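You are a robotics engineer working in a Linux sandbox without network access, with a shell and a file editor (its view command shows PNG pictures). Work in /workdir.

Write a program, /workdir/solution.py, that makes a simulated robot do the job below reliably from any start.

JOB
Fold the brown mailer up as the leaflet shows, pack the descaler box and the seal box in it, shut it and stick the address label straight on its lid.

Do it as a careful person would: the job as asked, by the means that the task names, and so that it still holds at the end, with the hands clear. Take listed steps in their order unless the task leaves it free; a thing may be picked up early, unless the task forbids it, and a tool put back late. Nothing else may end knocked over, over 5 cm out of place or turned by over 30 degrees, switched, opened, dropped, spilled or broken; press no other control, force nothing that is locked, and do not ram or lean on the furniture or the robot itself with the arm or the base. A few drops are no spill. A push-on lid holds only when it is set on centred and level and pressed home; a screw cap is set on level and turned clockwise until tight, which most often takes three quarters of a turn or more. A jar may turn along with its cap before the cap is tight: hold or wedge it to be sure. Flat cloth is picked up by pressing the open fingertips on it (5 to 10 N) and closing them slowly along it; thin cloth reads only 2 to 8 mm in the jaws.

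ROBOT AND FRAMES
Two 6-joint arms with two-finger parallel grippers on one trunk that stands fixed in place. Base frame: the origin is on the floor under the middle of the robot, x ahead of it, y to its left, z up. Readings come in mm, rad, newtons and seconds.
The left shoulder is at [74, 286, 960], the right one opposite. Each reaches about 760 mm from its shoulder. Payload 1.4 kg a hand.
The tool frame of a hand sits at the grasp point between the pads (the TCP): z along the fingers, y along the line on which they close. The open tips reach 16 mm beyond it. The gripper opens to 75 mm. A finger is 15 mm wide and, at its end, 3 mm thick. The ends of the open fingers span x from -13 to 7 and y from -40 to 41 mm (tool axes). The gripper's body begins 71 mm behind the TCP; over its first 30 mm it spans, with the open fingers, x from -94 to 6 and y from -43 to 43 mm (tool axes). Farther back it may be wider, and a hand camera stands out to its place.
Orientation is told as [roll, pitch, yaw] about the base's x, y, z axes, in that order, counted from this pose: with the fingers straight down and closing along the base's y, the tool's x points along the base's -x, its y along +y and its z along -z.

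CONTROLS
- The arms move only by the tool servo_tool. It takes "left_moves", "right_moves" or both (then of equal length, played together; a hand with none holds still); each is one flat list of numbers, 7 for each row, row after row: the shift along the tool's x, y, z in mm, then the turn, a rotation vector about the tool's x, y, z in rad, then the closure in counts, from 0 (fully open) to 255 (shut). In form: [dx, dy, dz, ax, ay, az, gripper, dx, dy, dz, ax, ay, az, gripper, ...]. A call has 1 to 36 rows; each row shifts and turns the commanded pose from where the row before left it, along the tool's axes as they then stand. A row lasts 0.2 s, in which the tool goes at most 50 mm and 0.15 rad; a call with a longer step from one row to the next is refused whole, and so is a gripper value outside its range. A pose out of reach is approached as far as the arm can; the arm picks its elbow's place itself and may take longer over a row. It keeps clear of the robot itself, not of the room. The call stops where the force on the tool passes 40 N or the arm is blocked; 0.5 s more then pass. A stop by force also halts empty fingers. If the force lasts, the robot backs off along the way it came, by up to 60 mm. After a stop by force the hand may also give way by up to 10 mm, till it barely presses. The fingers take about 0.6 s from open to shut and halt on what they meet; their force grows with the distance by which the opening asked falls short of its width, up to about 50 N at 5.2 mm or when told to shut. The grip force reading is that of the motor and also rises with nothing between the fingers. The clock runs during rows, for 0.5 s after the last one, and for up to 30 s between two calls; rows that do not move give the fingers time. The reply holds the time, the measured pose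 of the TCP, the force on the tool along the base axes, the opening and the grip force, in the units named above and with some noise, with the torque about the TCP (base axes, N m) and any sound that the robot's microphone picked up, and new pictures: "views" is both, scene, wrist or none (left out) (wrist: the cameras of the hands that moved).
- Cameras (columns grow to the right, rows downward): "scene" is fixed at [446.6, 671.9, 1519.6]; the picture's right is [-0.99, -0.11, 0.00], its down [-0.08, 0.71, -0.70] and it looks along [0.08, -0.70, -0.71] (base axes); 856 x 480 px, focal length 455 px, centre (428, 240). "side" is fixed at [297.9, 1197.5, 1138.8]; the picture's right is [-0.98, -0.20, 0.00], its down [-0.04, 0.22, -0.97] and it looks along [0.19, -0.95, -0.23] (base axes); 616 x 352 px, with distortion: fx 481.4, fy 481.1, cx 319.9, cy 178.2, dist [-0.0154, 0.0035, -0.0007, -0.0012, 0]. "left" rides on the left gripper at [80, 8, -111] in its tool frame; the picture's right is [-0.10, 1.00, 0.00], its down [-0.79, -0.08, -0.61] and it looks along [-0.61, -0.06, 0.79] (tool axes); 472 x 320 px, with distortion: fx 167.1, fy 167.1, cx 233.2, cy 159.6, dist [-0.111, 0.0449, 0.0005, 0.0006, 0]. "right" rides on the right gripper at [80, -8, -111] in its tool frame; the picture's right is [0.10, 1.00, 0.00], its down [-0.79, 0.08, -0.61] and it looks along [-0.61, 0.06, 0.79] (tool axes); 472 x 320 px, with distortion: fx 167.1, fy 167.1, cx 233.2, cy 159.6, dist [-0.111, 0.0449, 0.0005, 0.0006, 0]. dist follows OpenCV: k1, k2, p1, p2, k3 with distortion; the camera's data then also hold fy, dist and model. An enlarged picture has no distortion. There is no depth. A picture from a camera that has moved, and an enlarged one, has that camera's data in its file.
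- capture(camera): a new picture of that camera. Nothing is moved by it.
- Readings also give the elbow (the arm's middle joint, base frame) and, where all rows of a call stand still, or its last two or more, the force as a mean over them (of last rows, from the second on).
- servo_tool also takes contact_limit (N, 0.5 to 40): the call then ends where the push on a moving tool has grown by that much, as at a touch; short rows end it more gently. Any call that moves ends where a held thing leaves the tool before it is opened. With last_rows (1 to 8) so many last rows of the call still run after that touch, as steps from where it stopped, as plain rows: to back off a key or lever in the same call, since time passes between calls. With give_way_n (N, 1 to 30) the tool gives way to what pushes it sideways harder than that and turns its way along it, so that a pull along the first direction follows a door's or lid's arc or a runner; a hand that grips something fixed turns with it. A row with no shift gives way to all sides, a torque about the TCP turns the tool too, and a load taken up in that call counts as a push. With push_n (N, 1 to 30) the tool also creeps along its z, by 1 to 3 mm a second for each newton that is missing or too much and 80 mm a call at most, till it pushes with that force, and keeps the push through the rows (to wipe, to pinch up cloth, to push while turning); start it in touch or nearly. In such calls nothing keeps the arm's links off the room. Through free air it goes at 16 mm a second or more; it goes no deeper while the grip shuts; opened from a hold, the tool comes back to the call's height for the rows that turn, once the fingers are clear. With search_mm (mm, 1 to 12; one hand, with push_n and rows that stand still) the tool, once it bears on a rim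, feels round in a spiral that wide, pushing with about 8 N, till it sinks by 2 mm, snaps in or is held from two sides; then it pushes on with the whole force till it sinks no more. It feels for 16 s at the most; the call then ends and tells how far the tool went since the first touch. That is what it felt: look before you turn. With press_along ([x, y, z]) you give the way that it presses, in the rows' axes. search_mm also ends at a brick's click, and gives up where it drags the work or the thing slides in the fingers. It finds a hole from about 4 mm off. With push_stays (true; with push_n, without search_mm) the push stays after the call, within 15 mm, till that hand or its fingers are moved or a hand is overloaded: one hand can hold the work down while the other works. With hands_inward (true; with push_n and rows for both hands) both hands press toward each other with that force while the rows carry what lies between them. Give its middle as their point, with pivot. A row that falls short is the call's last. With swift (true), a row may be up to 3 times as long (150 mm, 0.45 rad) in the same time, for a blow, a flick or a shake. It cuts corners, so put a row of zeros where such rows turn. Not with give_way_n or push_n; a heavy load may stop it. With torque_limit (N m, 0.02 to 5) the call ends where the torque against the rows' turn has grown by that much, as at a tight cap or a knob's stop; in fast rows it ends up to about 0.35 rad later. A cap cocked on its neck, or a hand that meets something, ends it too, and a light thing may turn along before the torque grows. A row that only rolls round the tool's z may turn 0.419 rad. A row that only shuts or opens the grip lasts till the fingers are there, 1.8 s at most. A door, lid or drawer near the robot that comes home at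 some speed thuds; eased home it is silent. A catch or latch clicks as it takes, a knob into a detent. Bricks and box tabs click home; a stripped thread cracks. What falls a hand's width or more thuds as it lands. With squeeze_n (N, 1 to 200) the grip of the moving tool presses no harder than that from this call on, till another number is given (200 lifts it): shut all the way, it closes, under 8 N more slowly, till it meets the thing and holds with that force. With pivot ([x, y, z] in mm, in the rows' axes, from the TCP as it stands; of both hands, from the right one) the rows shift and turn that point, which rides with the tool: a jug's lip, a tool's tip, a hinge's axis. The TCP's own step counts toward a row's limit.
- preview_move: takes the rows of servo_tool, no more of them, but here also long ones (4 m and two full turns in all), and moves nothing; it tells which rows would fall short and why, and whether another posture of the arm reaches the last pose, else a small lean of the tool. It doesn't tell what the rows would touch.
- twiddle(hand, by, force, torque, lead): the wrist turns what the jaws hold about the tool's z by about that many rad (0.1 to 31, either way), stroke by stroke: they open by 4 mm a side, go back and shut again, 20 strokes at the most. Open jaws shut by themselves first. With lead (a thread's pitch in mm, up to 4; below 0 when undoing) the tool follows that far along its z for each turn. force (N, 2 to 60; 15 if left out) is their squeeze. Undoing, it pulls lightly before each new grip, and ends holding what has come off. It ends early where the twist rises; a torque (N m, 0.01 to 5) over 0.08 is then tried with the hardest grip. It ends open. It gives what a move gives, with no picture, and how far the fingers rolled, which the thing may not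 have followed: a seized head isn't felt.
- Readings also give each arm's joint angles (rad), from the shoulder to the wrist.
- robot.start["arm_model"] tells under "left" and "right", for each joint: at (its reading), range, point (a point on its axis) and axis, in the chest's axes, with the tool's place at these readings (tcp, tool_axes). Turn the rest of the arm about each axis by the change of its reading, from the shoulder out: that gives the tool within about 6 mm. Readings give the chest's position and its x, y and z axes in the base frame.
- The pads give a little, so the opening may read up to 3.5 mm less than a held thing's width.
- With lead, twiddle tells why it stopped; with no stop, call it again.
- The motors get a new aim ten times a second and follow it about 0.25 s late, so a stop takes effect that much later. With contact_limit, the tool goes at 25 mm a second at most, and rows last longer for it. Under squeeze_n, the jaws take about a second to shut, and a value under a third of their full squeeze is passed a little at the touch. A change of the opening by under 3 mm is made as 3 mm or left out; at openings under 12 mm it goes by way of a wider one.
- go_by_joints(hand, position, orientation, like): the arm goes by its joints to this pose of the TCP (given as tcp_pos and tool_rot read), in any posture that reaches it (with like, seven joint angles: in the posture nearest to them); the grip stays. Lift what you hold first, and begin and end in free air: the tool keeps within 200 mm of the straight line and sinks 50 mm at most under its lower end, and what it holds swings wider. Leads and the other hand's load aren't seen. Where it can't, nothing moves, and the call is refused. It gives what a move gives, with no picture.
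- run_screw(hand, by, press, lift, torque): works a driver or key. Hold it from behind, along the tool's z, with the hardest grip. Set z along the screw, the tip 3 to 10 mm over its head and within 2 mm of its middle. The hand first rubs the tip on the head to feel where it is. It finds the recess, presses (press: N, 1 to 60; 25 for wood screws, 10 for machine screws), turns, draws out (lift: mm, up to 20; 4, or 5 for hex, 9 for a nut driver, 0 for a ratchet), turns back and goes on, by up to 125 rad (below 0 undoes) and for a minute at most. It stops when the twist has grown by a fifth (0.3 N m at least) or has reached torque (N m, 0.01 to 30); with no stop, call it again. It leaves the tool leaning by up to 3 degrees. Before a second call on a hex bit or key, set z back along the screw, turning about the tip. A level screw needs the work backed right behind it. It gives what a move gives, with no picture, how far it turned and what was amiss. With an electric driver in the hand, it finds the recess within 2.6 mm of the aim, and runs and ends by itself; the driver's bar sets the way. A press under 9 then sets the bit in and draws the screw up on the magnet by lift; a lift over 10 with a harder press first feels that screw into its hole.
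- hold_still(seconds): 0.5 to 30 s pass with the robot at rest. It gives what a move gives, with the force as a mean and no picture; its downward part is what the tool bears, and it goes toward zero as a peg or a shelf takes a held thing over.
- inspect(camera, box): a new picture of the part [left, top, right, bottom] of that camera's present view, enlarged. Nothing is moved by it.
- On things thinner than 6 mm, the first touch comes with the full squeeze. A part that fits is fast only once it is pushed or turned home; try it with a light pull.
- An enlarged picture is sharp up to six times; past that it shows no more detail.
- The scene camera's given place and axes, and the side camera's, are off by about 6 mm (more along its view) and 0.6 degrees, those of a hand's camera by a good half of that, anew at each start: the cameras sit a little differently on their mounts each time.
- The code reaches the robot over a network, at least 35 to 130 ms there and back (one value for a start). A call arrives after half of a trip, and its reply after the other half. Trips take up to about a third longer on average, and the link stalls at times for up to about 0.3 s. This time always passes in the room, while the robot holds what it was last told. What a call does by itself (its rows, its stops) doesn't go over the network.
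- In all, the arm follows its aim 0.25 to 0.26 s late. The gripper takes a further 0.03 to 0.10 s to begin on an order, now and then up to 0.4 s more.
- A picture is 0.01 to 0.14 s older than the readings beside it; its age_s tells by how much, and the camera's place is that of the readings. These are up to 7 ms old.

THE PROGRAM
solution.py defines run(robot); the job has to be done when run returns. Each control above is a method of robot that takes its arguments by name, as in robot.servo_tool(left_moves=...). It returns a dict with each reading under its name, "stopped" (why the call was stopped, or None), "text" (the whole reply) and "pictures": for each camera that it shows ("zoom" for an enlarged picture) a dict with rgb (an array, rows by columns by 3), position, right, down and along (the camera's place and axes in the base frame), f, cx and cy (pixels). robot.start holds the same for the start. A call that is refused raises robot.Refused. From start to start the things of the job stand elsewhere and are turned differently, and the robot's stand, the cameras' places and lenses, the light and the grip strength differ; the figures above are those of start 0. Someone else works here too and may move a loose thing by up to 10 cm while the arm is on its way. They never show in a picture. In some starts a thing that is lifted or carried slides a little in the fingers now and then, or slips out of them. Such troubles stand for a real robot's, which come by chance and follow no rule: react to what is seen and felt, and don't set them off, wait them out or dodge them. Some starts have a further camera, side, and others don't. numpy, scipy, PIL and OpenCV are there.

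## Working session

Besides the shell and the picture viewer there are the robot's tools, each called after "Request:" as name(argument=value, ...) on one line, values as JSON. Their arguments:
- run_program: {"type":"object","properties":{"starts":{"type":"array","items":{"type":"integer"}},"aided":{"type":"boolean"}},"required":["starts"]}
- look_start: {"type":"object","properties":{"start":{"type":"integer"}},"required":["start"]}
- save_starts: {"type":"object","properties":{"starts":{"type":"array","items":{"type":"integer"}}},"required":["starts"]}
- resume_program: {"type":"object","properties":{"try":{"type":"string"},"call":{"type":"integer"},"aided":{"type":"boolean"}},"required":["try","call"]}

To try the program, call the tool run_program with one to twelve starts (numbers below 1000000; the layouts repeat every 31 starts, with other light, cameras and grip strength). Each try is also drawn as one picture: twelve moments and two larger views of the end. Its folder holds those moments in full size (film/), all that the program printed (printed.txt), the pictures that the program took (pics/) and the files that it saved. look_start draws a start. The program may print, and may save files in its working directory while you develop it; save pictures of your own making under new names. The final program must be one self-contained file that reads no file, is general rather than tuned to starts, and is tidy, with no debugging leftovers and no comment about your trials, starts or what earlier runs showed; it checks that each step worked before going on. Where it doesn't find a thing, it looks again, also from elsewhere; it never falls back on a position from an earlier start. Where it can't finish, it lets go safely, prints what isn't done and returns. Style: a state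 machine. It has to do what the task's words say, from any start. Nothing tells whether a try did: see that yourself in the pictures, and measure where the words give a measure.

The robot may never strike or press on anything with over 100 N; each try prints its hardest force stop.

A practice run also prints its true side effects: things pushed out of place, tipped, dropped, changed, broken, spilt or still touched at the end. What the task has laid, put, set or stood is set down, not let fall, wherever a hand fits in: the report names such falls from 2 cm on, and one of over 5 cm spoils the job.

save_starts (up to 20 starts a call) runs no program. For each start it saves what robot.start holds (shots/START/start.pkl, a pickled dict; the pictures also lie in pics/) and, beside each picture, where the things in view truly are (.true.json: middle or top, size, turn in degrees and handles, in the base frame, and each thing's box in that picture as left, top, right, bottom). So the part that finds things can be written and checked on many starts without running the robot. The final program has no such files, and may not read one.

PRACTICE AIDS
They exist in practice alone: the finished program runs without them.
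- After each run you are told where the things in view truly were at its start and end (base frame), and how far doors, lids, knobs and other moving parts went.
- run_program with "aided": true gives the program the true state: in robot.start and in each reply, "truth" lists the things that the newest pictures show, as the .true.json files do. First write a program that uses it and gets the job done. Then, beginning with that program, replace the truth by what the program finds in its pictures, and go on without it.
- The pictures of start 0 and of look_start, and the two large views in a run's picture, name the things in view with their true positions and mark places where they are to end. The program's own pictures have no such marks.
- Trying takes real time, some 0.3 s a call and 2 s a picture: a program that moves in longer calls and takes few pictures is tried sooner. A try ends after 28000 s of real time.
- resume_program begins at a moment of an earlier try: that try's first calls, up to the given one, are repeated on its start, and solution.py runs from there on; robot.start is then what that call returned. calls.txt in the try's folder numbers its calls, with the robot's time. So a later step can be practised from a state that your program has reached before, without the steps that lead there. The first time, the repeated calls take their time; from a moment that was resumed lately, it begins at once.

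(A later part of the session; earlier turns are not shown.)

```bash
cd /workdir && cat src/skills.py src/job.py
```

```text
from seeing import *

# ---------------------------------------------------------------- what both hands know how to do

CREASE_MOMENT = 0.9  # N mm for each mm of a crease's length
U, V = X, Y
OTHER = {"left": "right", "right": "left"}
DETOURS = sorted((vec(aside, -lift, fold, lift - fold, 0, 0) for aside in (0, 0.3, 0.6) for lift in (0, 0.15, 0.3, 0.5, 0.75)
                  for fold in (0, 0.35, -0.3)), key=np.linalg.norm)


def leaning(along_u, along_v, flat_side):
    """Axes of a hand whose fingers point down and by so many degrees along u and v."""
    return tool_axes(vec(np.tan(np.radians(along_u)), np.tan(np.radians(along_v)), -1), flat_side)


def touching(point, axes, direction, gap=0.0, force=0.0, finger=None):
    """The goal in which the foremost part of the fingertips, or of the one on that side, meets a point and pushes."""
    sides = (-1, 1) if finger is None else (np.sign(axes[:, 1] @ finger),)
    corners = np.array([(x, s * (gap / 2 + y), TIP[2]) for x in (-7, 7) for s in sides for y in (0, 3)])
    lead = corners @ axes.T @ direction
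    weights = np.exp(lead - lead.max())
    return Goal(point, axes, gap, weights @ corners / weights.sum(), force * direction)


class Skills:
    def __init__(self, robot):
        self.hands = Hands(robot)
        self.eyes = Eyes(self.hands)
        self.mailer, self.held = None, None
        self.parking = {side: min((vec(-SIGN[side] * heading, 0.0, 1.65, 1.35, np.pi / 2, 0) for heading in (0.8, 1.2, 1.6, 2.0)),
                                  key=lambda joints: self.eyes.share_hidden(arm_spheres(side, joints, OPEN))) for side in SIGN}

    def clearance(self, side, joints, gap, things):
        """The least distance of an arm from the robot, the table, the things on the board and the spheres given."""
        spheres = arm_spheres(side, joints, gap)
        beside_board = np.hypot(np.maximum(spheres[:, 1] - 30, 0), np.maximum(spheres[:, 2] - TABLE - 90, 0))
        return min(gap_to_trunk(spheres), gap_between(spheres, things),
                   (np.minimum(spheres[:, 2] - TABLE, beside_board) - spheres[:, 3]).min())

    def swing(self, side, goal):
        """Takes a hand through free air, by way of the joints, with the least detour that keeps it clear."""
        arm, other = self.hands[side], self.hands[OTHER[side]]
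        things = arm_spheres(other.side, other.joints + other.errors[:6], other.gap)
        if self.mailer:
            things = np.vstack([things, self.mailer.spheres()])
        start, end, share = arm.joints_for(arm.goal), arm.joints_for(goal), np.linspace(0, 1, 13)[:, None]
        gap, best = max(arm.gap, goal.gap), (-np.inf, None)
        for detour in DETOURS:
            path = start + (end - start) * share + np.sin(np.pi * share) * detour * [-SIGN[side], 1, 1, 1, 1, 1]
            path[1:-1] = np.clip(path[1:-1], JOINT_LOW + 0.08, JOINT_HIGH - 0.08)
            gaps = np.array([self.clearance(side, joints + arm.errors[:6], gap, things) for joints in path])
            spare = (gaps - np.minimum(20, np.minimum(gaps[0] + 60 * share, gaps[-1] + 60 * (1 - share))[:, 0] - 3)).min()
            best = max(best, (spare, path), key=lambda pair: pair[0])
            if spare >= 0:
                break
        arm.trim = np.zeros(6)
        count = 2 if abs(end - start).max() < 0.9 else 1
        self.hands.move(speed=240, turn=42, **{side: [arm.goal_at(joints, gap=goal.gap) for joints in best[1][count:-1:count]] + [goal]})

    def park(self, *sides):
        for side in sides:
            self.swing(side, self.hands[side].goal_at(self.parking[side], gap=OPEN))

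    def look(self, doubts=(), drift=8.0):
        views = [self.eyes.scene_view(self.mailer.place(0, 30, 0), 300)] + [self.eyes.hand_view(side) for side in SIGN if abs(self.hands[side].joints - self.parking[side]).max() > 0.2]
        self.mailer, share, sure = fit_mailer(views, self.mailer, dict(doubts), drift)
        if self.held:
            self.note_hold(*self.held[:2])
        return views, share, sure

    def note_hold(self, side, spot):
        """Notes where a spot of the floor, and the mailer's heading, lie in the hand that holds it."""
        position, axes = self.hands[side].pose()
        self.held = side, spot, (self.mailer.place(spot) - position) @ axes, self.mailer.place.axes[:, 0] @ axes

    def follow(self):
        """Takes the mailer's place from the hand that holds it."""
        side, spot, point, heading = self.held
        position, axes = self.hands[side].pose()
        yaw = self.mailer.place.yaw + wrap(np.degrees(np.arctan2(*(axes @ heading)[1::-1])) - self.mailer.place.yaw)
        self.mailer.place = Frame(*(position + axes @ point - about(Z, yaw) @ spot)[:2], yaw)

    def pin(self, side, point, axes, force=14.0, gap=0.0, above=90.0):
        """Presses the fingertips down on a point."""
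        hands, goal = self.hands, touching(point, axes, -Z, gap, force)
        free = goal.but(force=(0, 0, 0))
        self.swing(side, free.shifted(above * unit(Z - axes[:, 2])))
        hands.move(speed=100, **{side: free.shifted(6 * Z)})
        hands.settle(side, within=2)
        hands.move(speed=50, **{side: goal})

    def drag(self, side, target):
        """Draws the mailer along with the hand that pins it."""
        arm, place = self.hands[side], self.mailer.place
        pinned = arm.goal.shifted(target - place.origin)
        self.hands.move(speed=80, **{side: [arm.goal.but(force=-6 * Z), pinned.but(force=2.6 * unit(target - place.origin) - 6 * Z)]})
        self.hands.settle(side, pressed=[Z], within=2)
        self.hands.move(**{side: pinned})
        self.mailer.place = Frame(*target[:2], place.yaw)

    def lift_off(self, side, way=None):
        """Takes the strain off an arm, sideways first, and draws the hand back."""
        arm = self.hands[side]
        free = Goal(*arm.pose(), arm.goal.gap, np.zeros(3)).held_at(arm.goal.at)
        way = 90 * unit(Z - free.axes[:, 2]) if way is None else way
        arm.trim = np.zeros(6)
        self.hands.move(speed=100, **{side: [free.but(force=Z * min(0, arm.goal.force[2]))] * 2 + [free, free.shifted(way)]})

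    def scoop(self, side, panel, edge, axes, degrees, push, gap=OPEN, follow=1.0, curl=0.0):
        """Lifts a panel off the table: the pad of one open finger presses against its edge and rises with it."""
        hands, place = self.hands, self.mailer.place
        _, hinge, outward, _ = PANELS[panel]
        hinge = place(*(vec(*edge) - outward[:2] * ((vec(*edge) - hinge) @ outward[:2])), CARD / 2)
        outward = place.axes @ outward
        lowest = touching(hinge, axes, -Z, gap).at
        at = vec(lowest[0], np.sign(axes[:, 1] @ outward) * gap / 2, TIP[2])
        goal = Goal(place(*edge, max(0, (axes @ (at - lowest))[2])), axes, gap, at)
        beside = goal.shifted(7 * outward)
        self.swing(side, beside.shifted(60 * unit(Z - axes[:, 2])))
        hands.move(speed=100, **{side: beside.shifted(8 * Z)})
        hands.settle(side, within=1.5)
        hands.move(speed=40, **{side: [beside.but(force=-3 * Z), goal.but(force=-3 * Z - push * outward)]})
        self.show("on edge", side)
        lift, crease = CREASE_MOMENT * crease_length(panel) / np.linalg.norm(goal.point - hinge), np.cross(outward, Z)
        path = []
        for angle in np.linspace(0, degrees, 7)[1:]:
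            turn = about(crease, angle)
            point = hinge + turn @ (goal.point - hinge) * (1 - curl * (angle / degrees) ** 2)
            force = turn @ ((1 + lift * min(1, angle / 15)) * Z - push * outward)
            path.append(goal.but(point=point, axes=about(crease, follow * angle) @ axes, force=force))
        hands.move(speed=200, turn=42, **{side: path})
        self.show("scooped", side)
        eased = hands[side].goal.but(force=(0, 0, 0))
        hands.move(speed=60, **{side: [eased, eased.shifted(turn @ (25 * outward + 10 * Z))]})

    def pushing(self, panel, spot, axes, angle, gap=0.0, off=0.0, finger=None):
        """The goal in which the fingertips hold a panel at an angle by a spot on its underside, or stand off from it."""
        _, hinge, outward, _ = PANELS[panel]
        turn, shift = Mailer(self.mailer.place, {**self.mailer.angles, panel: angle}).poses()[panel]
        force = 0.0 if off else CREASE_MOMENT * crease_length(panel) / ((vec(*spot) - hinge) @ outward[:2])
        return touching(turn @ vec(*spot, -off) + shift, axes, turn[:, 2], gap, force, finger)

    def calibration_goals(self, side, count):
        """Postures, as unlike each other as can be, from which the hand's camera sees the blank."""
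        arm, place, choices = self.hands[side], self.mailer.place, []
        dice = np.random.default_rng(0)
        while len(choices) < 150:
            point = place(dice.uniform(-170, 130), dice.uniform(-170, 200), dice.uniform(45, 130))
            axes = rotation(vec(dice.uniform(-0.9, 0.9), dice.uniform(-0.8, 0.3), 0)) @ about(Z, dice.uniform(-150, 150)) @ tool_axes(-Z, -X)
            goal = Goal(point, axes, OPEN)
            eye, look = goal.position + axes @ CAMERA_PLACE[side], axes @ CAMERA_AXES[side][:, 2]
            if look[2] > -0.55 or np.linalg.norm(eye + look * (TABLE - eye[2]) / look[2] - place(0, 50, 0)) > 150:
                continue
            joints = arm.joints_for(goal)
            spheres = arm_spheres(side, joints, OPEN)
            floor = TABLE + np.where(spheres[:, 1] < 90, 115, 35)
            if joint_room(joints) > 0.15 and gap_to_trunk(spheres) > 30 and (spheres[:, 2] - spheres[:, 3] > floor).all():
                choices.append((joints, goal))
        weight = vec(2, 1.5, 1, 1, 1.3, 0.5)
        chosen = [min(choices, key=lambda choice: abs(choice[0][4] - np.pi / 2) + abs(choice[0][5]) - 2 * joint_room(choice[0]))]
        while len(chosen) < count:
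            chosen.append(max(choices, key=lambda choice: min(np.linalg.norm((choice[0] - c[0]) * weight) for c in chosen)))
        return [chosen[0][1]] + [goal for _, goal in sorted(chosen[1:], key=lambda choice: choice[0][5])]

    def calibrate(self):
        hands, eyes = self.hands, self.eyes
        scene = eyes.scene_view(self.mailer.place(0, 70, 0), 330)
        in_scene, score = find_blank(scene.camera)
        place, sightings, mounts = in_scene, [], {}
        self.mailer = Mailer(place)
        for side in SIGN:
            arm, shots = hands[side], []
            goals = self.calibration_goals(side, 11)
            for goal in goals:
                self.swing(side, goal)
                hands.wait()
                camera = eyes.picture(side)
                shots.append((camera, joints_of_picture(arm, camera)))
            self.park(side)
            brightest = shots[0][0].placed(np.zeros(3), np.eye(3))
            brightest.image = np.percentile([camera.image for camera, _ in shots], 75, axis=0)
            mounts[side] = fit_mount(side, brightest)
            if mounts[side] is None:
                raise Trouble(f"the {side} hand's fingers were not seen")
            hidden = hand_mask(in_hand(brightest, side, mounts[side]), OPEN)
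            for camera, joints in shots:
                pivot = arm.pose_at(joints, arm.errors)[0]
                found = locate_camera(true_camera(arm, camera, joints, arm.errors), place, hidden, pivot)
                if found:
                    seen = found[0].placed(place.local(found[0].position), place.axes.T @ found[0].axes)
                    sightings.append((side, joints, place.local(pivot), seen, found[1]))
                    place, misses = fit_arms(hands, sightings, mounts, place)
            if sum(sighting[0] == side for sighting in sightings) < 7 or np.median(misses) > 2.5:
                raise Trouble(f"the {side} arm could not be measured against the blank")
        self.misses = misses
        pivot = in_scene.origin
        rough = np.r_[place.origin - pivot, 0, 0, np.radians(place.yaw - in_scene.yaw)]
        points, ways = blank_outline()
        moved = scene.camera.moved(rough, pivot)
        fit = fit_camera(moved, scene.warmth, place(points), ways @ place.axes.T, place.origin,
                         vec(3, 3, 10, 0.012, 0.012, 0.005), (6, 4, 3, 2), scene.hidden)
        true, given = moved.moved(fit[0], place.origin), eyes.scene
        eyes.scene_error = np.r_[true.position - given.position, rotation_vector(true.axes @ scene.camera.axes.T @ rotation(eyes.scene_error[0][3:]))], given.position
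        self.mailer = Mailer(place)
from skills import *

# ---------------------------------------------------------------- the job

TURNING_SPOT = vec(395, 280, TABLE)
WALL_SPOT = Frame(410, 235, 10)
HOLD_DOWN = 10.0


class Job(Skills):
    def find_blank(self):
        self.park("left", "right")
        place, score = find_blank(self.eyes.scene_view().camera)
        if score < 0.45:
            raise Trouble("the flat mailer was not found")
        self.mailer = Mailer(place)

    def slide_blank(self, target):
        self.pin("left", self.mailer.place(0, 0, CARD), tool_axes(-Z, -X), force=6)
        self.drag("left", target)
        self.lift_off("left")

    def turn_blank(self, yaw, spot, way):
        """The right hand pins the middle of the floor and the left one pushes a spot of the blank's edge round it."""
        hands, place = self.hands, self.mailer.place
        outward = unit((place.origin - SHOULDER["right"]) * [1, 1, 0])
        self.pin("right", place(0, 0, CARD), tool_axes(1.1 * outward - Z, np.cross(outward, Z)), force=6)

        def on_edge(frame, off=0.0, force=0.0):
            point, push = frame(spot - off * way), frame.axes @ way
            away = (point - SHOULDER["left"]) * [1, 1, 0]
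            axes = tool_axes(unit(away) * np.clip((np.linalg.norm(away) - 380) / 350, 0, 1) - Z, -away)
            goal = touching(point, axes, -Z, force=3)
            return goal.shifted(-push * (push @ axes @ (touching(point, axes, push).at - goal.at)), force=goal.force + force * push)

        self.pin("left", on_edge(place, 10).point, on_edge(place, 10).axes, force=3)
        frames = [Frame(*place.origin[:2], angle) for angle in np.linspace(place.yaw, yaw, 2 + int(abs(yaw - place.yaw) / 8))]
        hands.move(speed=80, left=[on_edge(frame, force=3) for frame in frames])
        hands.settle("left", pressed=[Z], within=3)
        self.show("turned", "left", "right")
        self.lift_off("left")
        self.lift_off("right")
        self.mailer.place = frames[-1]

    def overfold(self, side, panel, spot, lean, stages):
        """Pushes a wall over by a fingertip, through stages of an angle and a force, and lets it spring back."""
        def pushing(angle, **more):
            return self.pushing(panel, spot, self.mailer.place.axes @ lean(angle), angle, **more)

        for angle, force in stages:
            goal = pushing(angle)
            self.hands.track(side, [goal.but(force=force * unit(goal.force))])
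            self.show(f"push {angle}", side)
        self.hands.move(speed=80, **{side: [pushing(angle, off=2) for angle in (stages[-1][0] - 10, 115, 90, 65)]})

    def raise_back_wall(self):
        hands, place = self.hands, self.mailer.place
        self.swing("left", Goal(place(0, FLAP_EDGE, 90), place.axes @ leaning(0, -5, -U), OPEN))
        self.pin("right", place(0, 2, CARD), place.axes @ leaning(36, 28, -U), force=11)
        hands.move(right=hands["right"].goal.but(force=place.axes @ vec(0, 1.5, -11)))
        self.scoop("left", "back", (0, FLAP_EDGE), place.axes @ leaning(0, -5, -U), 44, 4.5, curl=0.04)
        self.mailer.angles.update(lid=12)
        self.look({"flap": 10, "lid": 15, "back": 5})
        place = self.mailer.place

        def wedge(radius, degrees, askew, lean, force=(0, 0, 0)):
            along, up = polar(degrees)
            return Goal(place(0, HALF_DEPTH + radius * along, radius * up), place.axes @ about(Z, askew) @ leaning(0, -lean, -U), force=place.axes @ force)

        hands.move(left=[wedge(280, 30, 20, 20), wedge(265, 6, 25, 42), wedge(255, 2, 25, 45), wedge(205, 3, 22, 50),
                         wedge(185, 20, 18, 52), wedge(165, 48, 10, 55)])
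        hands.move(speed=100, left=[wedge(110, 38, 5, 58), wedge(82, 12, 0, 58)])
        hands.settle("left", within=2)
        hands.move(speed=60, left=[wedge(70, 3, 0, 58, (0, 0, -1)), wedge(50, 3, 0, 58, (0, -2, -1))])
        self.overfold("left", "back", (0, 113), lambda angle: leaning(0, -np.interp(angle, (110, 150), (58, 46)), -U),
                      ((20, 4), (45, 4), (75, 4), (100, 6), (120, 9), (135, 13), (145, 18), (150, 21)))
        self.lift_off("left", place.axes @ vec(0, 75, 0))
        self.lift_off("right")
        self.mailer.angles.update(back=78, lid=-18)
        self.look({"back": 15, "lid": 25, "flap": 15, "left back ear": 15, "right back ear": 15})

    def close_on(self, side, goal, least=1.2, squeeze=40):
        self.hands.move(dwell=5, options={"squeeze_n": squeeze}, **{side: goal.but(gap=0)})
        if self.hands[side].gap < least:
            raise Trouble(f"the {side} hand closed on nothing")

    def grip_wall(self, side, panel, spot, skew):
        """Takes a standing wall between the fingers, which come down along it."""
        hands, goal = self.hands, self.mailer.gripping(panel, spot, skew, 36)
        up = self.mailer.poses()[panel][0] @ PANELS[panel][2]
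        self.swing(side, goal.shifted(85 * up))
        hands.move(speed=100, **{side: goal.shifted(48 * up)})
        hands.settle(side, within=1.5)
        hands.move(speed=80, **{side: goal})
        hands.settle(side, within=1.5)
        self.close_on(side, goal)

    def bend(self, side, panel, degrees):
        """Folds the panel that a hand holds to an angle."""
        goal, (_, hinge, outward, _) = self.hands[side].goal, PANELS[panel]
        centre, crease = self.mailer.point(panel, *hinge), self.mailer.poses()[panel][0] @ np.cross(outward, Z)
        self.hands.move(speed=60, **{side: [goal.turned(centre, about(crease, (degrees - self.mailer.angles[panel]) * t)) for t in (0.5, 1)]})
        self.mailer.angles[panel] = degrees

    def carry(self, side, target, lift=5.0):
        """The hand that holds the mailer lifts it a little and sets it down in another place."""
        goal, place = self.hands[side].goal.but(force=(0, 0, 0)), self.mailer.place
        shift, turn = target.origin - place.origin, target.yaw - place.yaw
        path = [goal.carried(place, place.moved(*shift[:2] * t, turn * t).raised(lift)) for t in np.linspace(0, 1, 2 + int(abs(turn) / 15))]
        self.mailer.place = target
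        self.hands.move(speed=100, turn=30, **{side: path})
        self.hands.settle(side, within=1.5)
        self.hands.move(speed=40, **{side: path[-1].shifted(-lift * Z, force=-HOLD_DOWN * Z)})

    def fold_ear(self, side, ear, leans, most=140):
        hands = self.hands
        wall, _, outward, _ = PANELS[ear]
        s, spot = outward[0], (139 * outward[0], 90 * PANELS[wall][2][1])

        def pushing(angle, off=0.0):
            inward, backward, facing = (np.interp(angle, (20, 90), pair) for pair in zip(*leans))
            axes = leaning(-s * inward, backward, about(Z, -s * facing) @ -V)
            return self.pushing(ear, spot, self.mailer.place.axes @ axes, angle, off=off)

        self.follow()
        ready = pushing(self.mailer.angles[ear], 30)
        self.swing(side, ready.shifted(self.mailer.place.axes @ outward * 60 + 40 * Z))
        hands.move(speed=100, **{side: ready})
        hands.settle(side, within=2)
        self.show("ready", side)
        for angles in ((15, 30), (45, 60, 75), (90, 105), (120, most - 8), (most,)):
            self.follow()
            self.mailer.angles[wall] += np.clip(90 - self.mailer.angles[wall], 0, 2)
            hands.move(speed=60, **{side: [pushing(angle) for angle in angles]})
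            hands[side].correct(gain=0.5)
            self.show(f"ear {angles[-1]}", side)
        hands.move(speed=80, **{side: [pushing(angle, 2) for angle in (most - 15, 105, 85)]})
        self.lift_off(side, -70 * hands[side].goal.axes[:, 2])
        self.mailer.angles[ear] = 0.54 * most

    def raise_side(self, side, target):
        """Scoops up a side's inner wall, grips it, and draws the outer wall up by it while the mailer slides to the target."""
        hands, holder, s = self.hands, OTHER[side], SIGN[side]
        self.follow()
        mailer, down, skew = self.mailer, hands[holder].goal, 0.65 * V

        def folded(outer, rolled, place=None):
            return mailer.folded({f"{side} outer": outer, f"{side} rim": rolled, f"{side} inner": 0}, place)

        place, lifted = mailer.place, mailer.place.raised(8, vec(-230 * s, 0, 0), about(V, -1.5 * s))
        outward, axes = s * place.axes[:, 0], folded(0, 62).gripping(f"{side} inner", (0, 0), skew).axes
        pad = vec(0, np.sign(axes[:, 1] @ outward) * 30, 6)

        def on_edge(angle, off=0.0):
            along, up = polar(angle)
            return Goal(place(s * (162 + (68 + off) * along), -8, 14 * along + 68 * up), axes, 60, pad, 0 * Z if off else -1.5 * (along * outward + up * Z))

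        self.swing(side, on_edge(0, 14).shifted(60 * Z))
        hands.move(speed=80, **{side: on_edge(0, 14), holder: down.carried(place, lifted, force=Z)})
        hands.settle(side, within=2)
        self.show("beside", side, holder)
        hands.move(speed=40, **{side: [on_edge(0), on_edge(12)]})
        self.show("on edge", side, holder)
        hands.move(speed=60, **{side: [on_edge(angle) for angle in (28, 45, 60)], holder: down})
        self.show("scooped", side, holder)
        self.follow()
        grasp = folded(0, 62).gripping(f"{side} inner", (212 * s, -8), skew, 60)
        hands.move(speed=60, **{side: grasp})
        hands.settle(side, within=2)
        self.close_on(side, grasp)
        self.show("gripped", side)
        place = mailer.place
        for share, outer, rolled in ((0.3, 25, 45), (0.65, 50, 30), (1, 75, 12), (1, 97, -6)):
            there = place.moved(*(target.origin - place.origin)[:2] * share, (target.yaw - place.yaw) * share)
            raised = folded(outer, rolled, there)
            pull = 2.5 * raised.poses()[f"{side} outer"][0][:, 2]
            hands.move(speed=80, **{side: raised.gripping(f"{side} inner", (212 * s, -8), skew).but(force=pull),
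                                    holder: down.carried(place, there, force=-4 * Z if share < 1 else down.force)})
            self.show(f"outer {outer}", side, holder)
        self.follow()
        self.mailer = folded(55, 38, mailer.place)
        grasp = self.mailer.gripping(f"{side} inner", (212 * s, -8), skew)
        hands.move(speed=80, **{side: [folded(75, 17).gripping(f"{side} inner", (212 * s, -8), skew), grasp]})
        hands.move(dwell=2, **{side: grasp.but(gap=40)})
        hands.move(**{side: grasp.shifted(50 * Z, gap=40)})

    def straddling(self, side, outer_tip, lean, gap, force=0.0):
        """The goal with the fingers across a side wall, the outer fingertip at a distance from the middle and a height."""
        s, place = SIGN[side], self.mailer.place
        axes = place.axes @ about(V, s * lean) @ leaning(0, 33, -V)
        at = TIP + Y * gap / 2 * np.sign(axes[:, 1] @ place.axes[:, 0] * s)
        return Goal(place(s * outer_tip[0], 8, outer_tip[1]), axes, gap, at, place.axes @ (-s * force * U))
```

```bash
cd /workdir && cat src/cameras.py src/seeing.py
```

```text
from arms import *
from mailer import *

# ---------------------------------------------------------------- cameras


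class Camera:
    """A picture and the place from which it was taken."""

    def __init__(self, picture):
        self.image = picture["rgb"].astype(np.float32)
        self.position = vec(*picture["position"])
        u, _, vt = np.linalg.svd(np.array([picture["right"], picture["down"], picture["along"]], float).T)
        self.axes = u @ vt
        self.focal = vec(picture["f"], picture.get("fy", picture["f"]))
        self.centre = vec(picture["cx"], picture["cy"]) - 0.5
        self.lens = np.zeros(5) if picture.get("dist") is None else vec(*picture["dist"])

    def placed(self, position, axes):
        other = object.__new__(Camera)
        vars(other).update(vars(self), position=position, axes=axes)
        return other

    def moved(self, change, pivot):
        turn = rotation(change[3:])
        return self.placed(pivot + turn @ (self.position - pivot) + change[:3], turn @ self.axes)

    def project(self, points):
        local = (points - self.position) @ self.axes
        depth = np.maximum(local[..., 2], 1e-3)
        x, y = local[..., 0] / depth, local[..., 1] / depth
        k1, k2, p1, p2, _ = self.lens
        r = np.minimum(x * x + y * y, 9)
        k = 1 + k1 * r + k2 * r * r
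        return np.stack([x * k + 2 * p1 * x * y + p2 * (r + 2 * x * x),
                         y * k + p1 * (r + 2 * y * y) + 2 * p2 * x * y], -1) * self.focal + self.centre

    def shows(self, pixels, border=3):
        return ((pixels > border) & (pixels < vec(*self.image.shape[1::-1]) - 1 - border)).all(-1)

    def normals(self, points, ways):
        """Pixels of edge points, and the picture's direction to the right of the way along the edge."""
        pixels = self.project(points)
        normals = (self.project(points + 0.1 * ways) - pixels)[:, ::-1] * [-1, 1]
        return pixels, normals / (np.linalg.norm(normals, axis=1, keepdims=True) + 1e-9)

    def warmth(self):
        return self.image[..., 0] - self.image[..., 2]

    def card(self):
        """How much each pixel looks like brown card: about 1 on card, 0 on the table and on dark things."""
        red, green, blue = cv2.GaussianBlur(self.image, (0, 0), 1).transpose(2, 0, 1)
        tint = (red - blue) / (red + green + blue + 30)
        browns = tint[(tint > 0.1) & (tint < 0.25)]
        level = np.percentile(browns, 70) if browns.size > 300 else 0.16
        return np.clip((tint - level + 0.1) / 0.05, 0, 1)

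    def dark(self, grow=3):
        value = cv2.GaussianBlur(self.image.max(2), (0, 0), 1)
        return cv2.dilate(np.uint8(value < 0.42 * np.percentile(value, 85)), np.ones((2 * grow + 1,) * 2)) > 0


def sample(image, pixels):
    return map_coordinates(image, [pixels[..., 1], pixels[..., 0]], order=1, mode="nearest")


def find_edges(image, pixels, normals, reach):
    """Along each normal, the place where the image falls most steeply, and how steeply."""
    steps = np.arange(-reach - 2, reach + 2.01, 0.5)
    line = pixels[:, None] + steps[:, None] * normals[:, None]
    beside = (normals[:, ::-1] * [1, -1])[:, None]
    fall = -2 * gaussian_filter1d(sum(sample(image, line + k * beside) for k in (-1, 0, 1)) / 3, 1.6, axis=1, order=1)
    best, rows = 4 + np.argmax(fall[:, 4:-4], 1), np.arange(len(pixels))
    a, b, c = (fall[rows, best + k] for k in (-1, 0, 1))
    offsets = steps[best] + 0.5 * np.clip(0.5 * (a - c) / np.minimum(a - 2 * b + c, -1e-6), -1, 1)
    return pixels + offsets[:, None] * normals, b


def fit_camera(camera, image, points, ways, pivot, spread, reaches, hidden):
    """The change of the camera's pose that lays known edges on those in the image, its covariance, and the share found."""
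    change = np.zeros(6)
    for reach in reaches:
        pixels, normals = camera.moved(change, pivot).normals(points, ways)
        seen = camera.shows(pixels) & (sample(hidden, pixels) == 0)
        if seen.sum() < 40:
            return None
        edges, fall = find_edges(image, pixels[seen], normals[seen], reach)
        clear = fall > 0.3 * np.percentile(fall, 75)
        used, edges, normals = points[seen][clear], edges[clear], normals[seen][clear]

        def misfit(x):
            return np.r_[((camera.moved(x, pivot).project(used) - edges) * normals).sum(1), 0.3 * x / spread]

        fit = least_squares(misfit, change, loss="cauchy", f_scale=max(0.3, reach / 6), x_scale=spread)
        change = fit.x
    return change, 0.25 * np.linalg.inv(fit.jac.T @ fit.jac), (abs(fit.fun[:-6]) < 0.6).sum() / seen.sum()


def on_table(camera, image, left, far, size, step, height=TABLE):
    """The image as seen from above: rows run toward the robot from x = far, columns to its right from y = left."""
    rows, columns = np.mgrid[:size[0], :size[1]]
    pixels = camera.project(np.stack([far - rows * step, left - columns * step, np.full(size, height)], -1)).astype(np.float32)
    return cv2.remap(image, pixels[..., 0], pixels[..., 1], cv2.INTER_LINEAR)


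def find_blank(camera):
    """Where the flat blank lies, and how well its shape matches (about 1 at best)."""
    step, left, far, half = 5.0, 1050.0, 1150.0, 66
    card = on_table(camera, camera.card(), left, far, (280, 340), step)
    best = (-1, None)
    for yaw in range(-180, 180, 3):
        shape = np.zeros((2 * half + 1,) * 2, np.float32)
        for *_, corners in PANELS.values():
            flat = np.array(corners) @ about(Z, yaw)[:2, :2].T
            cv2.fillPoly(shape, [np.int32(np.round(half - flat[:, ::-1] / step))], 1)
        ring = cv2.dilate(shape, np.ones((9, 9))) - shape
        _, score, _, (column, row) = cv2.minMaxLoc(cv2.matchTemplate(card, shape / shape.sum() - ring / ring.sum(), cv2.TM_CCORR))
        if score > best[0]:
            best = score, Frame(far - (row + half) * step, left - (column + half) * step, yaw)
    score, place = best
    points, ways = blank_outline()
    for reach in (5, 3, 2):
        pixels, normals = camera.normals(place(points), ways @ place.axes.T)
        edges, fall = find_edges(camera.warmth(), pixels, normals, reach)
        clear = camera.shows(pixels) & (fall > 0.3 * np.percentile(fall, 75))
        place = place.moved(*least_squares(lambda x: ((camera.project(place.moved(*x)(points)) - edges) * normals).sum(1)[clear],
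                                           np.zeros(3), loss="soft_l1").x)
    return place, score


# ---------------------------------------------------------------- calibration against the flat blank

CAMERA_PLACE = {"left": vec(80.3, 7.8, -111.6), "right": vec(80.3, -7.8, -110.5)}
CAMERA_AXES = {side: np.array([[0.0973 * s, 0.9953, 0], [-0.7871, 0.0769 * s, -0.6121], [-0.6092, 0.0596 * s, 0.7908]]).T
               for side, s in SIGN.items()}
FINGER_INSIDE = [(3, 37.5, 14.5), (-4, 37.5, 15.1), (-13, 37.5, 7.1), (-22, 37.5, -5.2), (-33, 37.5, -23.2), (-44, 37.5, -39.6)]
FINGER_OUTSIDE = [(7, 54.0, -38), (7, 48.4, -25), (7, 43.4, -12), (7, 41.9, -3), (7, 40.5, 5), (7, 38.8, 13)]
ERROR_SPREAD = vec(0.025, 0.015, 0.015, 0.04, 0.04, 0.04, 10, 2, 3, 0.008, 0.008, 0.6, 0.6, 0.8, 0.004, 0.004, 0.004)


def in_hand(camera, side, mount):
    """A hand's camera in the axes of its tool."""
    return camera.placed(CAMERA_PLACE[side], CAMERA_AXES[side]).moved(mount, TIP)


def joints_of_picture(arm, camera):
    axes = camera.axes @ CAMERA_AXES[arm.side].T
    return arm.bent(arm_joints(arm.side, camera.position - axes @ CAMERA_PLACE[arm.side], axes))


def true_camera(arm, camera, joints, errors):
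    position, axes = arm.pose_at(joints, errors)
    local = in_hand(camera, arm.side, errors[11:])
    return camera.placed(position + axes @ local.position, axes @ local.axes)


def hand_mask(camera, gap):
    """The pixels that a hand hides from its own camera, which is given in the tool's axes."""
    mask = np.zeros(camera.image.shape[:2], np.uint8)
    parts = [[(x, y, z) for x in (-94, 8) for y in (-46, 46) for z in (-101, -62)],
             [(x, y, z) for x in (-72, -14) for y in (-30, 30) for z in (-135, -100)]]
    for s in (-1, 1):
        parts.append([(x, s * (gap / 2 + y), z) for x, z, thick in ((7, 16, 3), (-7, 16, 3), (7, -55, 27), (-60, -40, 20), (7, -75, 27))
                      for y in (0, thick)])
    for part in parts:
        cv2.fillConvexPoly(mask, cv2.convexHull(np.int32(camera.project(np.array(part, float)).round())), 1)
    return cv2.dilate(mask, np.ones((7, 7)))


def fit_mount(side, camera):
    """How the camera sits on its hand, from the outline of the open fingers."""
    points, ways = [], []
    for line in map(np.array, (FINGER_INSIDE, FINGER_OUTSIDE)):
        for outline in (line[::-1], line * [1, -1, 1]):
            for a, b in zip(outline, outline[1:]):
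                points += [a + (b - a) * t for t in (0.125, 0.375, 0.625, 0.875)]
                ways += [unit(b - a)] * 4
    fit = fit_camera(in_hand(camera, side, np.zeros(6)), -camera.image.mean(2), np.array(points), -np.array(ways), TIP,
                     vec(3, 3, 4, 0.006, 0.006, 0.006), (9, 6, 4, 2, 2), np.zeros(camera.image.shape[:2], np.uint8))
    return fit[0] if fit and fit[2] > 0.7 else None


def locate_camera(camera, place, hidden, pivot):
    """Where a hand's camera truly is, from the flat blank in its picture: that pose and its covariance."""
    points, ways = blank_outline()
    points, ways = place(points), ways @ place.axes.T
    card, hidden = cv2.GaussianBlur(camera.card(), (0, 0), 2), np.uint8(hidden | camera.dark())
    best = (-np.inf, None)
    for pan in np.radians(np.arange(-9, 9.1, 1.5)):
        for tilt in np.radians(np.arange(-9, 9.1, 1.5)):
            trial = camera.placed(camera.position, camera.axes @ rotation([tilt, pan, 0]))
            pixels, normals = trial.normals(points, ways)
            seen = camera.shows(pixels) & (sample(hidden, pixels) == 0)
            score = (sample(card, pixels - 5 * normals) - sample(card, pixels + 5 * normals))[seen].sum()
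            best = max(best, (score, trial), key=lambda pair: pair[0])
    fit = fit_camera(best[1], camera.warmth(), points, ways, pivot, vec(10, 10, 10, 0.05, 0.05, 0.05), (12, 8, 5, 3, 2), hidden)
    return (best[1].moved(fit[0], pivot), fit[1]) if fit and fit[2] > 0.6 else None


def fit_arms(hands, sightings, mounts, place):
    """Sets the arms' errors so that they explain the sightings, each a camera's pose in the blank's axes.
    Returns where the blank then lies, and what remains unexplained of each sighting in mm."""
    slack = np.diag(vec(0.5, 0.5, 0.5, 0.002, 0.002, 0.002) ** 2)
    weights = [np.linalg.inv(np.linalg.cholesky(covariance + slack)) for *_, covariance in sightings]
    expected = np.concatenate([np.r_[np.zeros(11), mounts[side]] for side in mounts] + [np.zeros(3)])
    spread = np.r_[np.tile(ERROR_SPREAD, len(mounts)), 100, 100, 10]

    def misses(x):
        errors, blank = dict(zip(mounts, x[:-3].reshape(-1, 17))), place.moved(*x[-3:])
        for side, joints, pivot, seen, _ in sightings:
            model = true_camera(hands[side], seen, joints, errors[side])
            turn = blank.axes.T @ model.axes @ seen.axes.T
            shift = blank.local(model.position) + turn @ (pivot - seen.position) - pivot
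            yield np.r_[blank.axes @ shift, blank.axes @ rotation_vector(turn)]

    start = np.concatenate([np.r_[hands[side].errors[:11], mounts[side]] for side in mounts] + [np.zeros(3)])
    x = least_squares(lambda x: np.concatenate([w @ miss for w, miss in zip(weights, misses(x))] + [(x - expected) / spread]),
                      start, x_scale=spread, loss="soft_l1", f_scale=2.5, ftol=1e-4).x
    for side, errors in zip(mounts, x[:-3].reshape(-1, 17)):
        hands[side].errors = errors
    return place.moved(*x[-3:]), np.array([np.linalg.norm(miss[:3]) for miss in misses(x)])
from cameras import *

# ---------------------------------------------------------------- seeing the folded mailer


def panel_edges(step=4.0):
    """For each panel, points round the edge of both its faces, and the way along the edge at each."""
    edges = {}
    for name, (*_, corners) in PANELS.items():
        points, ways = [], []
        for a, b in zip(corners, corners[1:] + corners[:1]):
            a, b = vec(*a, 0), vec(*b, 0)
            count = max(1, int(np.linalg.norm(b - a) / step))
            points += [a + (b - a) * (i + 0.5) / count for i in range(count)]
            ways += [unit(b - a)] * count
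        edges[name] = np.vstack([points, points + CARD * Z]), np.vstack([ways, ways])
    return edges


def panel_rings():
    """Each panel's outline, with enough points on it to bend in a wide lens."""
    return {name: np.array([vec(*a, CARD / 2) + vec(*np.subtract(b, a), 0) * t
                            for a, b in zip(corners, corners[1:] + corners[:1]) for t in (0, 0.25, 0.5, 0.75)])
            for name, (*_, corners) in PANELS.items()}


def panel_grids(step=14.0):
    """Points spread over each panel."""
    grid = np.mgrid[-240:240:step, -130:310:step].reshape(2, -1).T
    return {name: np.vstack([RINGS[name]] + [vec(*p, CARD / 2) for p in grid if cv2.pointPolygonTest(np.float32(corners), p, False) > 0])
            for name, (*_, corners) in PANELS.items()}


EDGES, RINGS = panel_edges(), panel_rings()
GRIDS = panel_grids()


class Mailer:
    """Where the mailer lies and how far each of its creases is folded, in degrees."""

    def __init__(self, place, angles=()):
        self.place, self.angles = place, {**dict.fromkeys(PANELS, 0.0), **dict(angles)}

    def changed(self, change, names):
        return Mailer(self.place.moved(*change[:3]), {**self.angles, **{n: self.angles[n] + d for n, d in zip(names, change[3:])}})

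    def folded(self, angles, place=None):
        return Mailer(place or self.place, {**self.angles, **angles})

    def gripping(self, panel, spot, skew, gap=0.0):
        """The goal with a spot of a panel between the pads. The fingers point toward its crease and along skew,
        and their flat side faces away from skew."""
        turn, shift = self.poses()[panel]
        return Goal(turn @ vec(*spot, CARD / 2) + shift, turn @ tool_axes(skew - PANELS[panel][2], -skew), gap, np.zeros(3))

    def poses(self):
        return {name: (self.place.axes @ turn, self.place(shift)) for name, (turn, shift) in panel_poses(self.angles).items()}

    def point(self, panel, u, v, w=CARD / 2):
        turn, shift = self.poses()[panel]
        return turn @ vec(u, v, w) + shift

    def edges(self):
        poses = self.poses()
        return (np.vstack([EDGES[name][0] @ turn.T + shift for name, (turn, shift) in poses.items()]),
                np.vstack([EDGES[name][1] @ turn.T for name, (turn, _) in poses.items()]))

    def spheres(self):
        points = np.vstack([GRIDS[name] @ turn.T + shift for name, (turn, shift) in self.poses().items()])
        return np.c_[points, np.full(len(points), 3.0)]

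    def silhouette(self, camera, scale=1.0, faces=(0,)):
        mask = np.zeros([int(n * scale) for n in camera.image.shape[:2]], np.uint8)
        for name, (turn, shift) in self.poses().items():
            for w in faces:
                pixels = (camera.project((RINGS[name] + w * Z) @ turn.T + shift) + 0.5) * scale - 0.5
                cv2.fillPoly(mask, [np.int32(np.clip(pixels, -4000, 4000) * 16)], 1, shift=4)
        return mask


class View:
    """A camera in its true place, and which of its pixels the robot hides."""

    def __init__(self, camera, hidden):
        self.camera, self.hidden, self.warmth = camera, np.uint8(hidden), camera.warmth()
        self.scale = 200 / camera.image.shape[1]
        size = [int(n * self.scale) for n in camera.image.shape[1::-1]]
        self.votes = cv2.resize((camera.card() - 0.5) * (hidden == 0), size, interpolation=cv2.INTER_AREA)

    def agreement(self, mailer):
        return float((self.votes * mailer.silhouette(self.camera, self.scale)).sum())


def search_mailer(views, mailer, doubts, drift):
    """Moves the mailer and its doubtful creases, step by smaller step, till its silhouette covers the card best."""
    names = list(doubts)
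    spread = vec(drift, drift, drift / 2.5, *doubts.values())
    change = np.zeros(len(spread))

    def merit(x):
        return sum(view.agreement(mailer.changed(x, names)) for view in views) - 2 * ((x / spread) ** 2).sum()

    best = merit(change)
    for size in (1, 0.5, 0.25, 0.25, 0.12):
        for k in range(len(spread)):
            for trial in [change + np.eye(len(spread))[k] * spread[k] * size * t for t in (-2, -1, -0.5, 0.5, 1, 2)]:
                score = merit(trial)
                if score > best:
                    best, change = score, trial
    return change, spread


def fit_mailer(views, mailer, doubts, drift=8.0):
    """The mailer as the views show it, the share of its outline found, and how sure each doubtful crease now is."""
    names = list(doubts)
    change, spread = search_mailer(views, mailer, doubts, drift)
    for reach in (6, 4, 3, 2):
        guess, found, expected = mailer.changed(change, names), [], 0
        points, ways = guess.edges()
        for view in views:
            cover = guess.silhouette(view.camera, 2.0, (-CARD / 2, CARD / 2))
            pixels, normals = view.camera.normals(points, ways)
            normals *= np.where(sample(cover, 2 * (pixels + 3 * normals) + 0.5) > 0, -1, 1)[:, None]
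            covered = [sample(cover, 2 * (pixels + k * normals) + 0.5) > 0 for k in (-3, 0.9, 2, 4)]
            seen = covered[0] & ~np.any(covered[1:], 0) & view.camera.shows(pixels) & (sample(view.hidden, pixels) == 0)
            if seen.sum() > 10:
                edges, fall = find_edges(view.warmth, pixels[seen], normals[seen], reach)
                clear = fall > 0.2 * np.percentile(fall, 75)
                found.append((view.camera, np.flatnonzero(seen)[clear], edges[clear], normals[seen][clear]))
                expected += seen.sum()
        if not found:
            return mailer, 0.0, doubts

        def misfit(x):
            points = mailer.changed(x, names).edges()[0]
            return np.concatenate([((camera.project(points[used]) - edges) * normals).sum(1)
                                   for camera, used, edges, normals in found] + [x / spread])

        fit = least_squares(misfit, change, loss="cauchy", f_scale=max(0.7, reach / 4), x_scale=spread, ftol=1e-4)
        change = fit.x
    sure = 2 * np.sqrt(np.diag(np.linalg.pinv(fit.jac.T @ fit.jac)))[3:]
    return mailer.changed(change, names), (abs(fit.fun[:-len(spread)]) < 1.5).sum() / expected, dict(zip(names, sure))


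class Eyes:
    """Takes pictures and puts their cameras in their true places."""

    def __init__(self, hands):
        self.hands, self.robot = hands, hands.robot
        self.scene = Camera(self.robot.start["pictures"]["scene"])
        self.scene_error = np.zeros(6), self.scene.position

    def picture(self, name):
        return Camera(self.robot.capture(camera=name)["pictures"][name])

    def share_hidden(self, spheres):
        """How much of the table the spheres hide from the scene camera."""
        rays = np.mgrid[220:700:30, -400:500:30, TABLE:TABLE + 1].reshape(3, -1).T - self.scene.position
        rays /= np.linalg.norm(rays, axis=1, keepdims=True)
        centres = spheres[:, :3] - self.scene.position
        return ((centres**2).sum(1) - (rays @ centres.T) ** 2 < (spheres[:, 3] + 15) ** 2).any(1).mean()

    def robot_mask(self, camera, sides):
        mask = np.zeros(camera.image.shape[:2], np.uint8)
        for arm in (self.hands[side] for side in sides):
            for sphere in arm_spheres(arm.side, arm.joints + arm.errors[:6], arm.gap):
                centre = sphere[:3] + arm.errors[6:9]
                depth = (centre - camera.position) @ camera.axes[:, 2]
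                if depth > 1.5 * sphere[3]:
                    radius = (sphere[3] + 5) / depth * camera.focal[0] + 2
                    cv2.circle(mask, [int(v) for v in camera.project(centre)], int(radius), 1, -1)
        return mask

    def hand_view(self, side):
        arm, camera = self.hands[side], self.picture(side)
        true = true_camera(arm, camera, joints_of_picture(arm, camera), arm.errors)
        hidden = hand_mask(in_hand(camera, side, arm.errors[11:]), arm.gap) | self.robot_mask(true, set(SIGN) - {side})
        return View(true, hidden | camera.dark(2))

    def scene_view(self, centre=None, half=300.0):
        if centre is None:
            camera = self.picture("scene")
        else:
            given = self.scene.moved(*self.scene_error)
            pixels = given.project(centre + half * np.array([X, -X, Y, -Y, 0.8 * Z]))
            size = vec(*self.scene.image.shape[1::-1])
            box = np.r_[np.clip(pixels.min(0), 0, size - 40), np.clip(pixels.max(0), 40, size)]
            camera = Camera(self.robot.inspect(camera="scene", box=[int(v) for v in box])["pictures"]["zoom"])
        camera = camera.moved(*self.scene_error)
        return View(camera, self.robot_mask(camera, SIGN) | camera.dark(2))
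```

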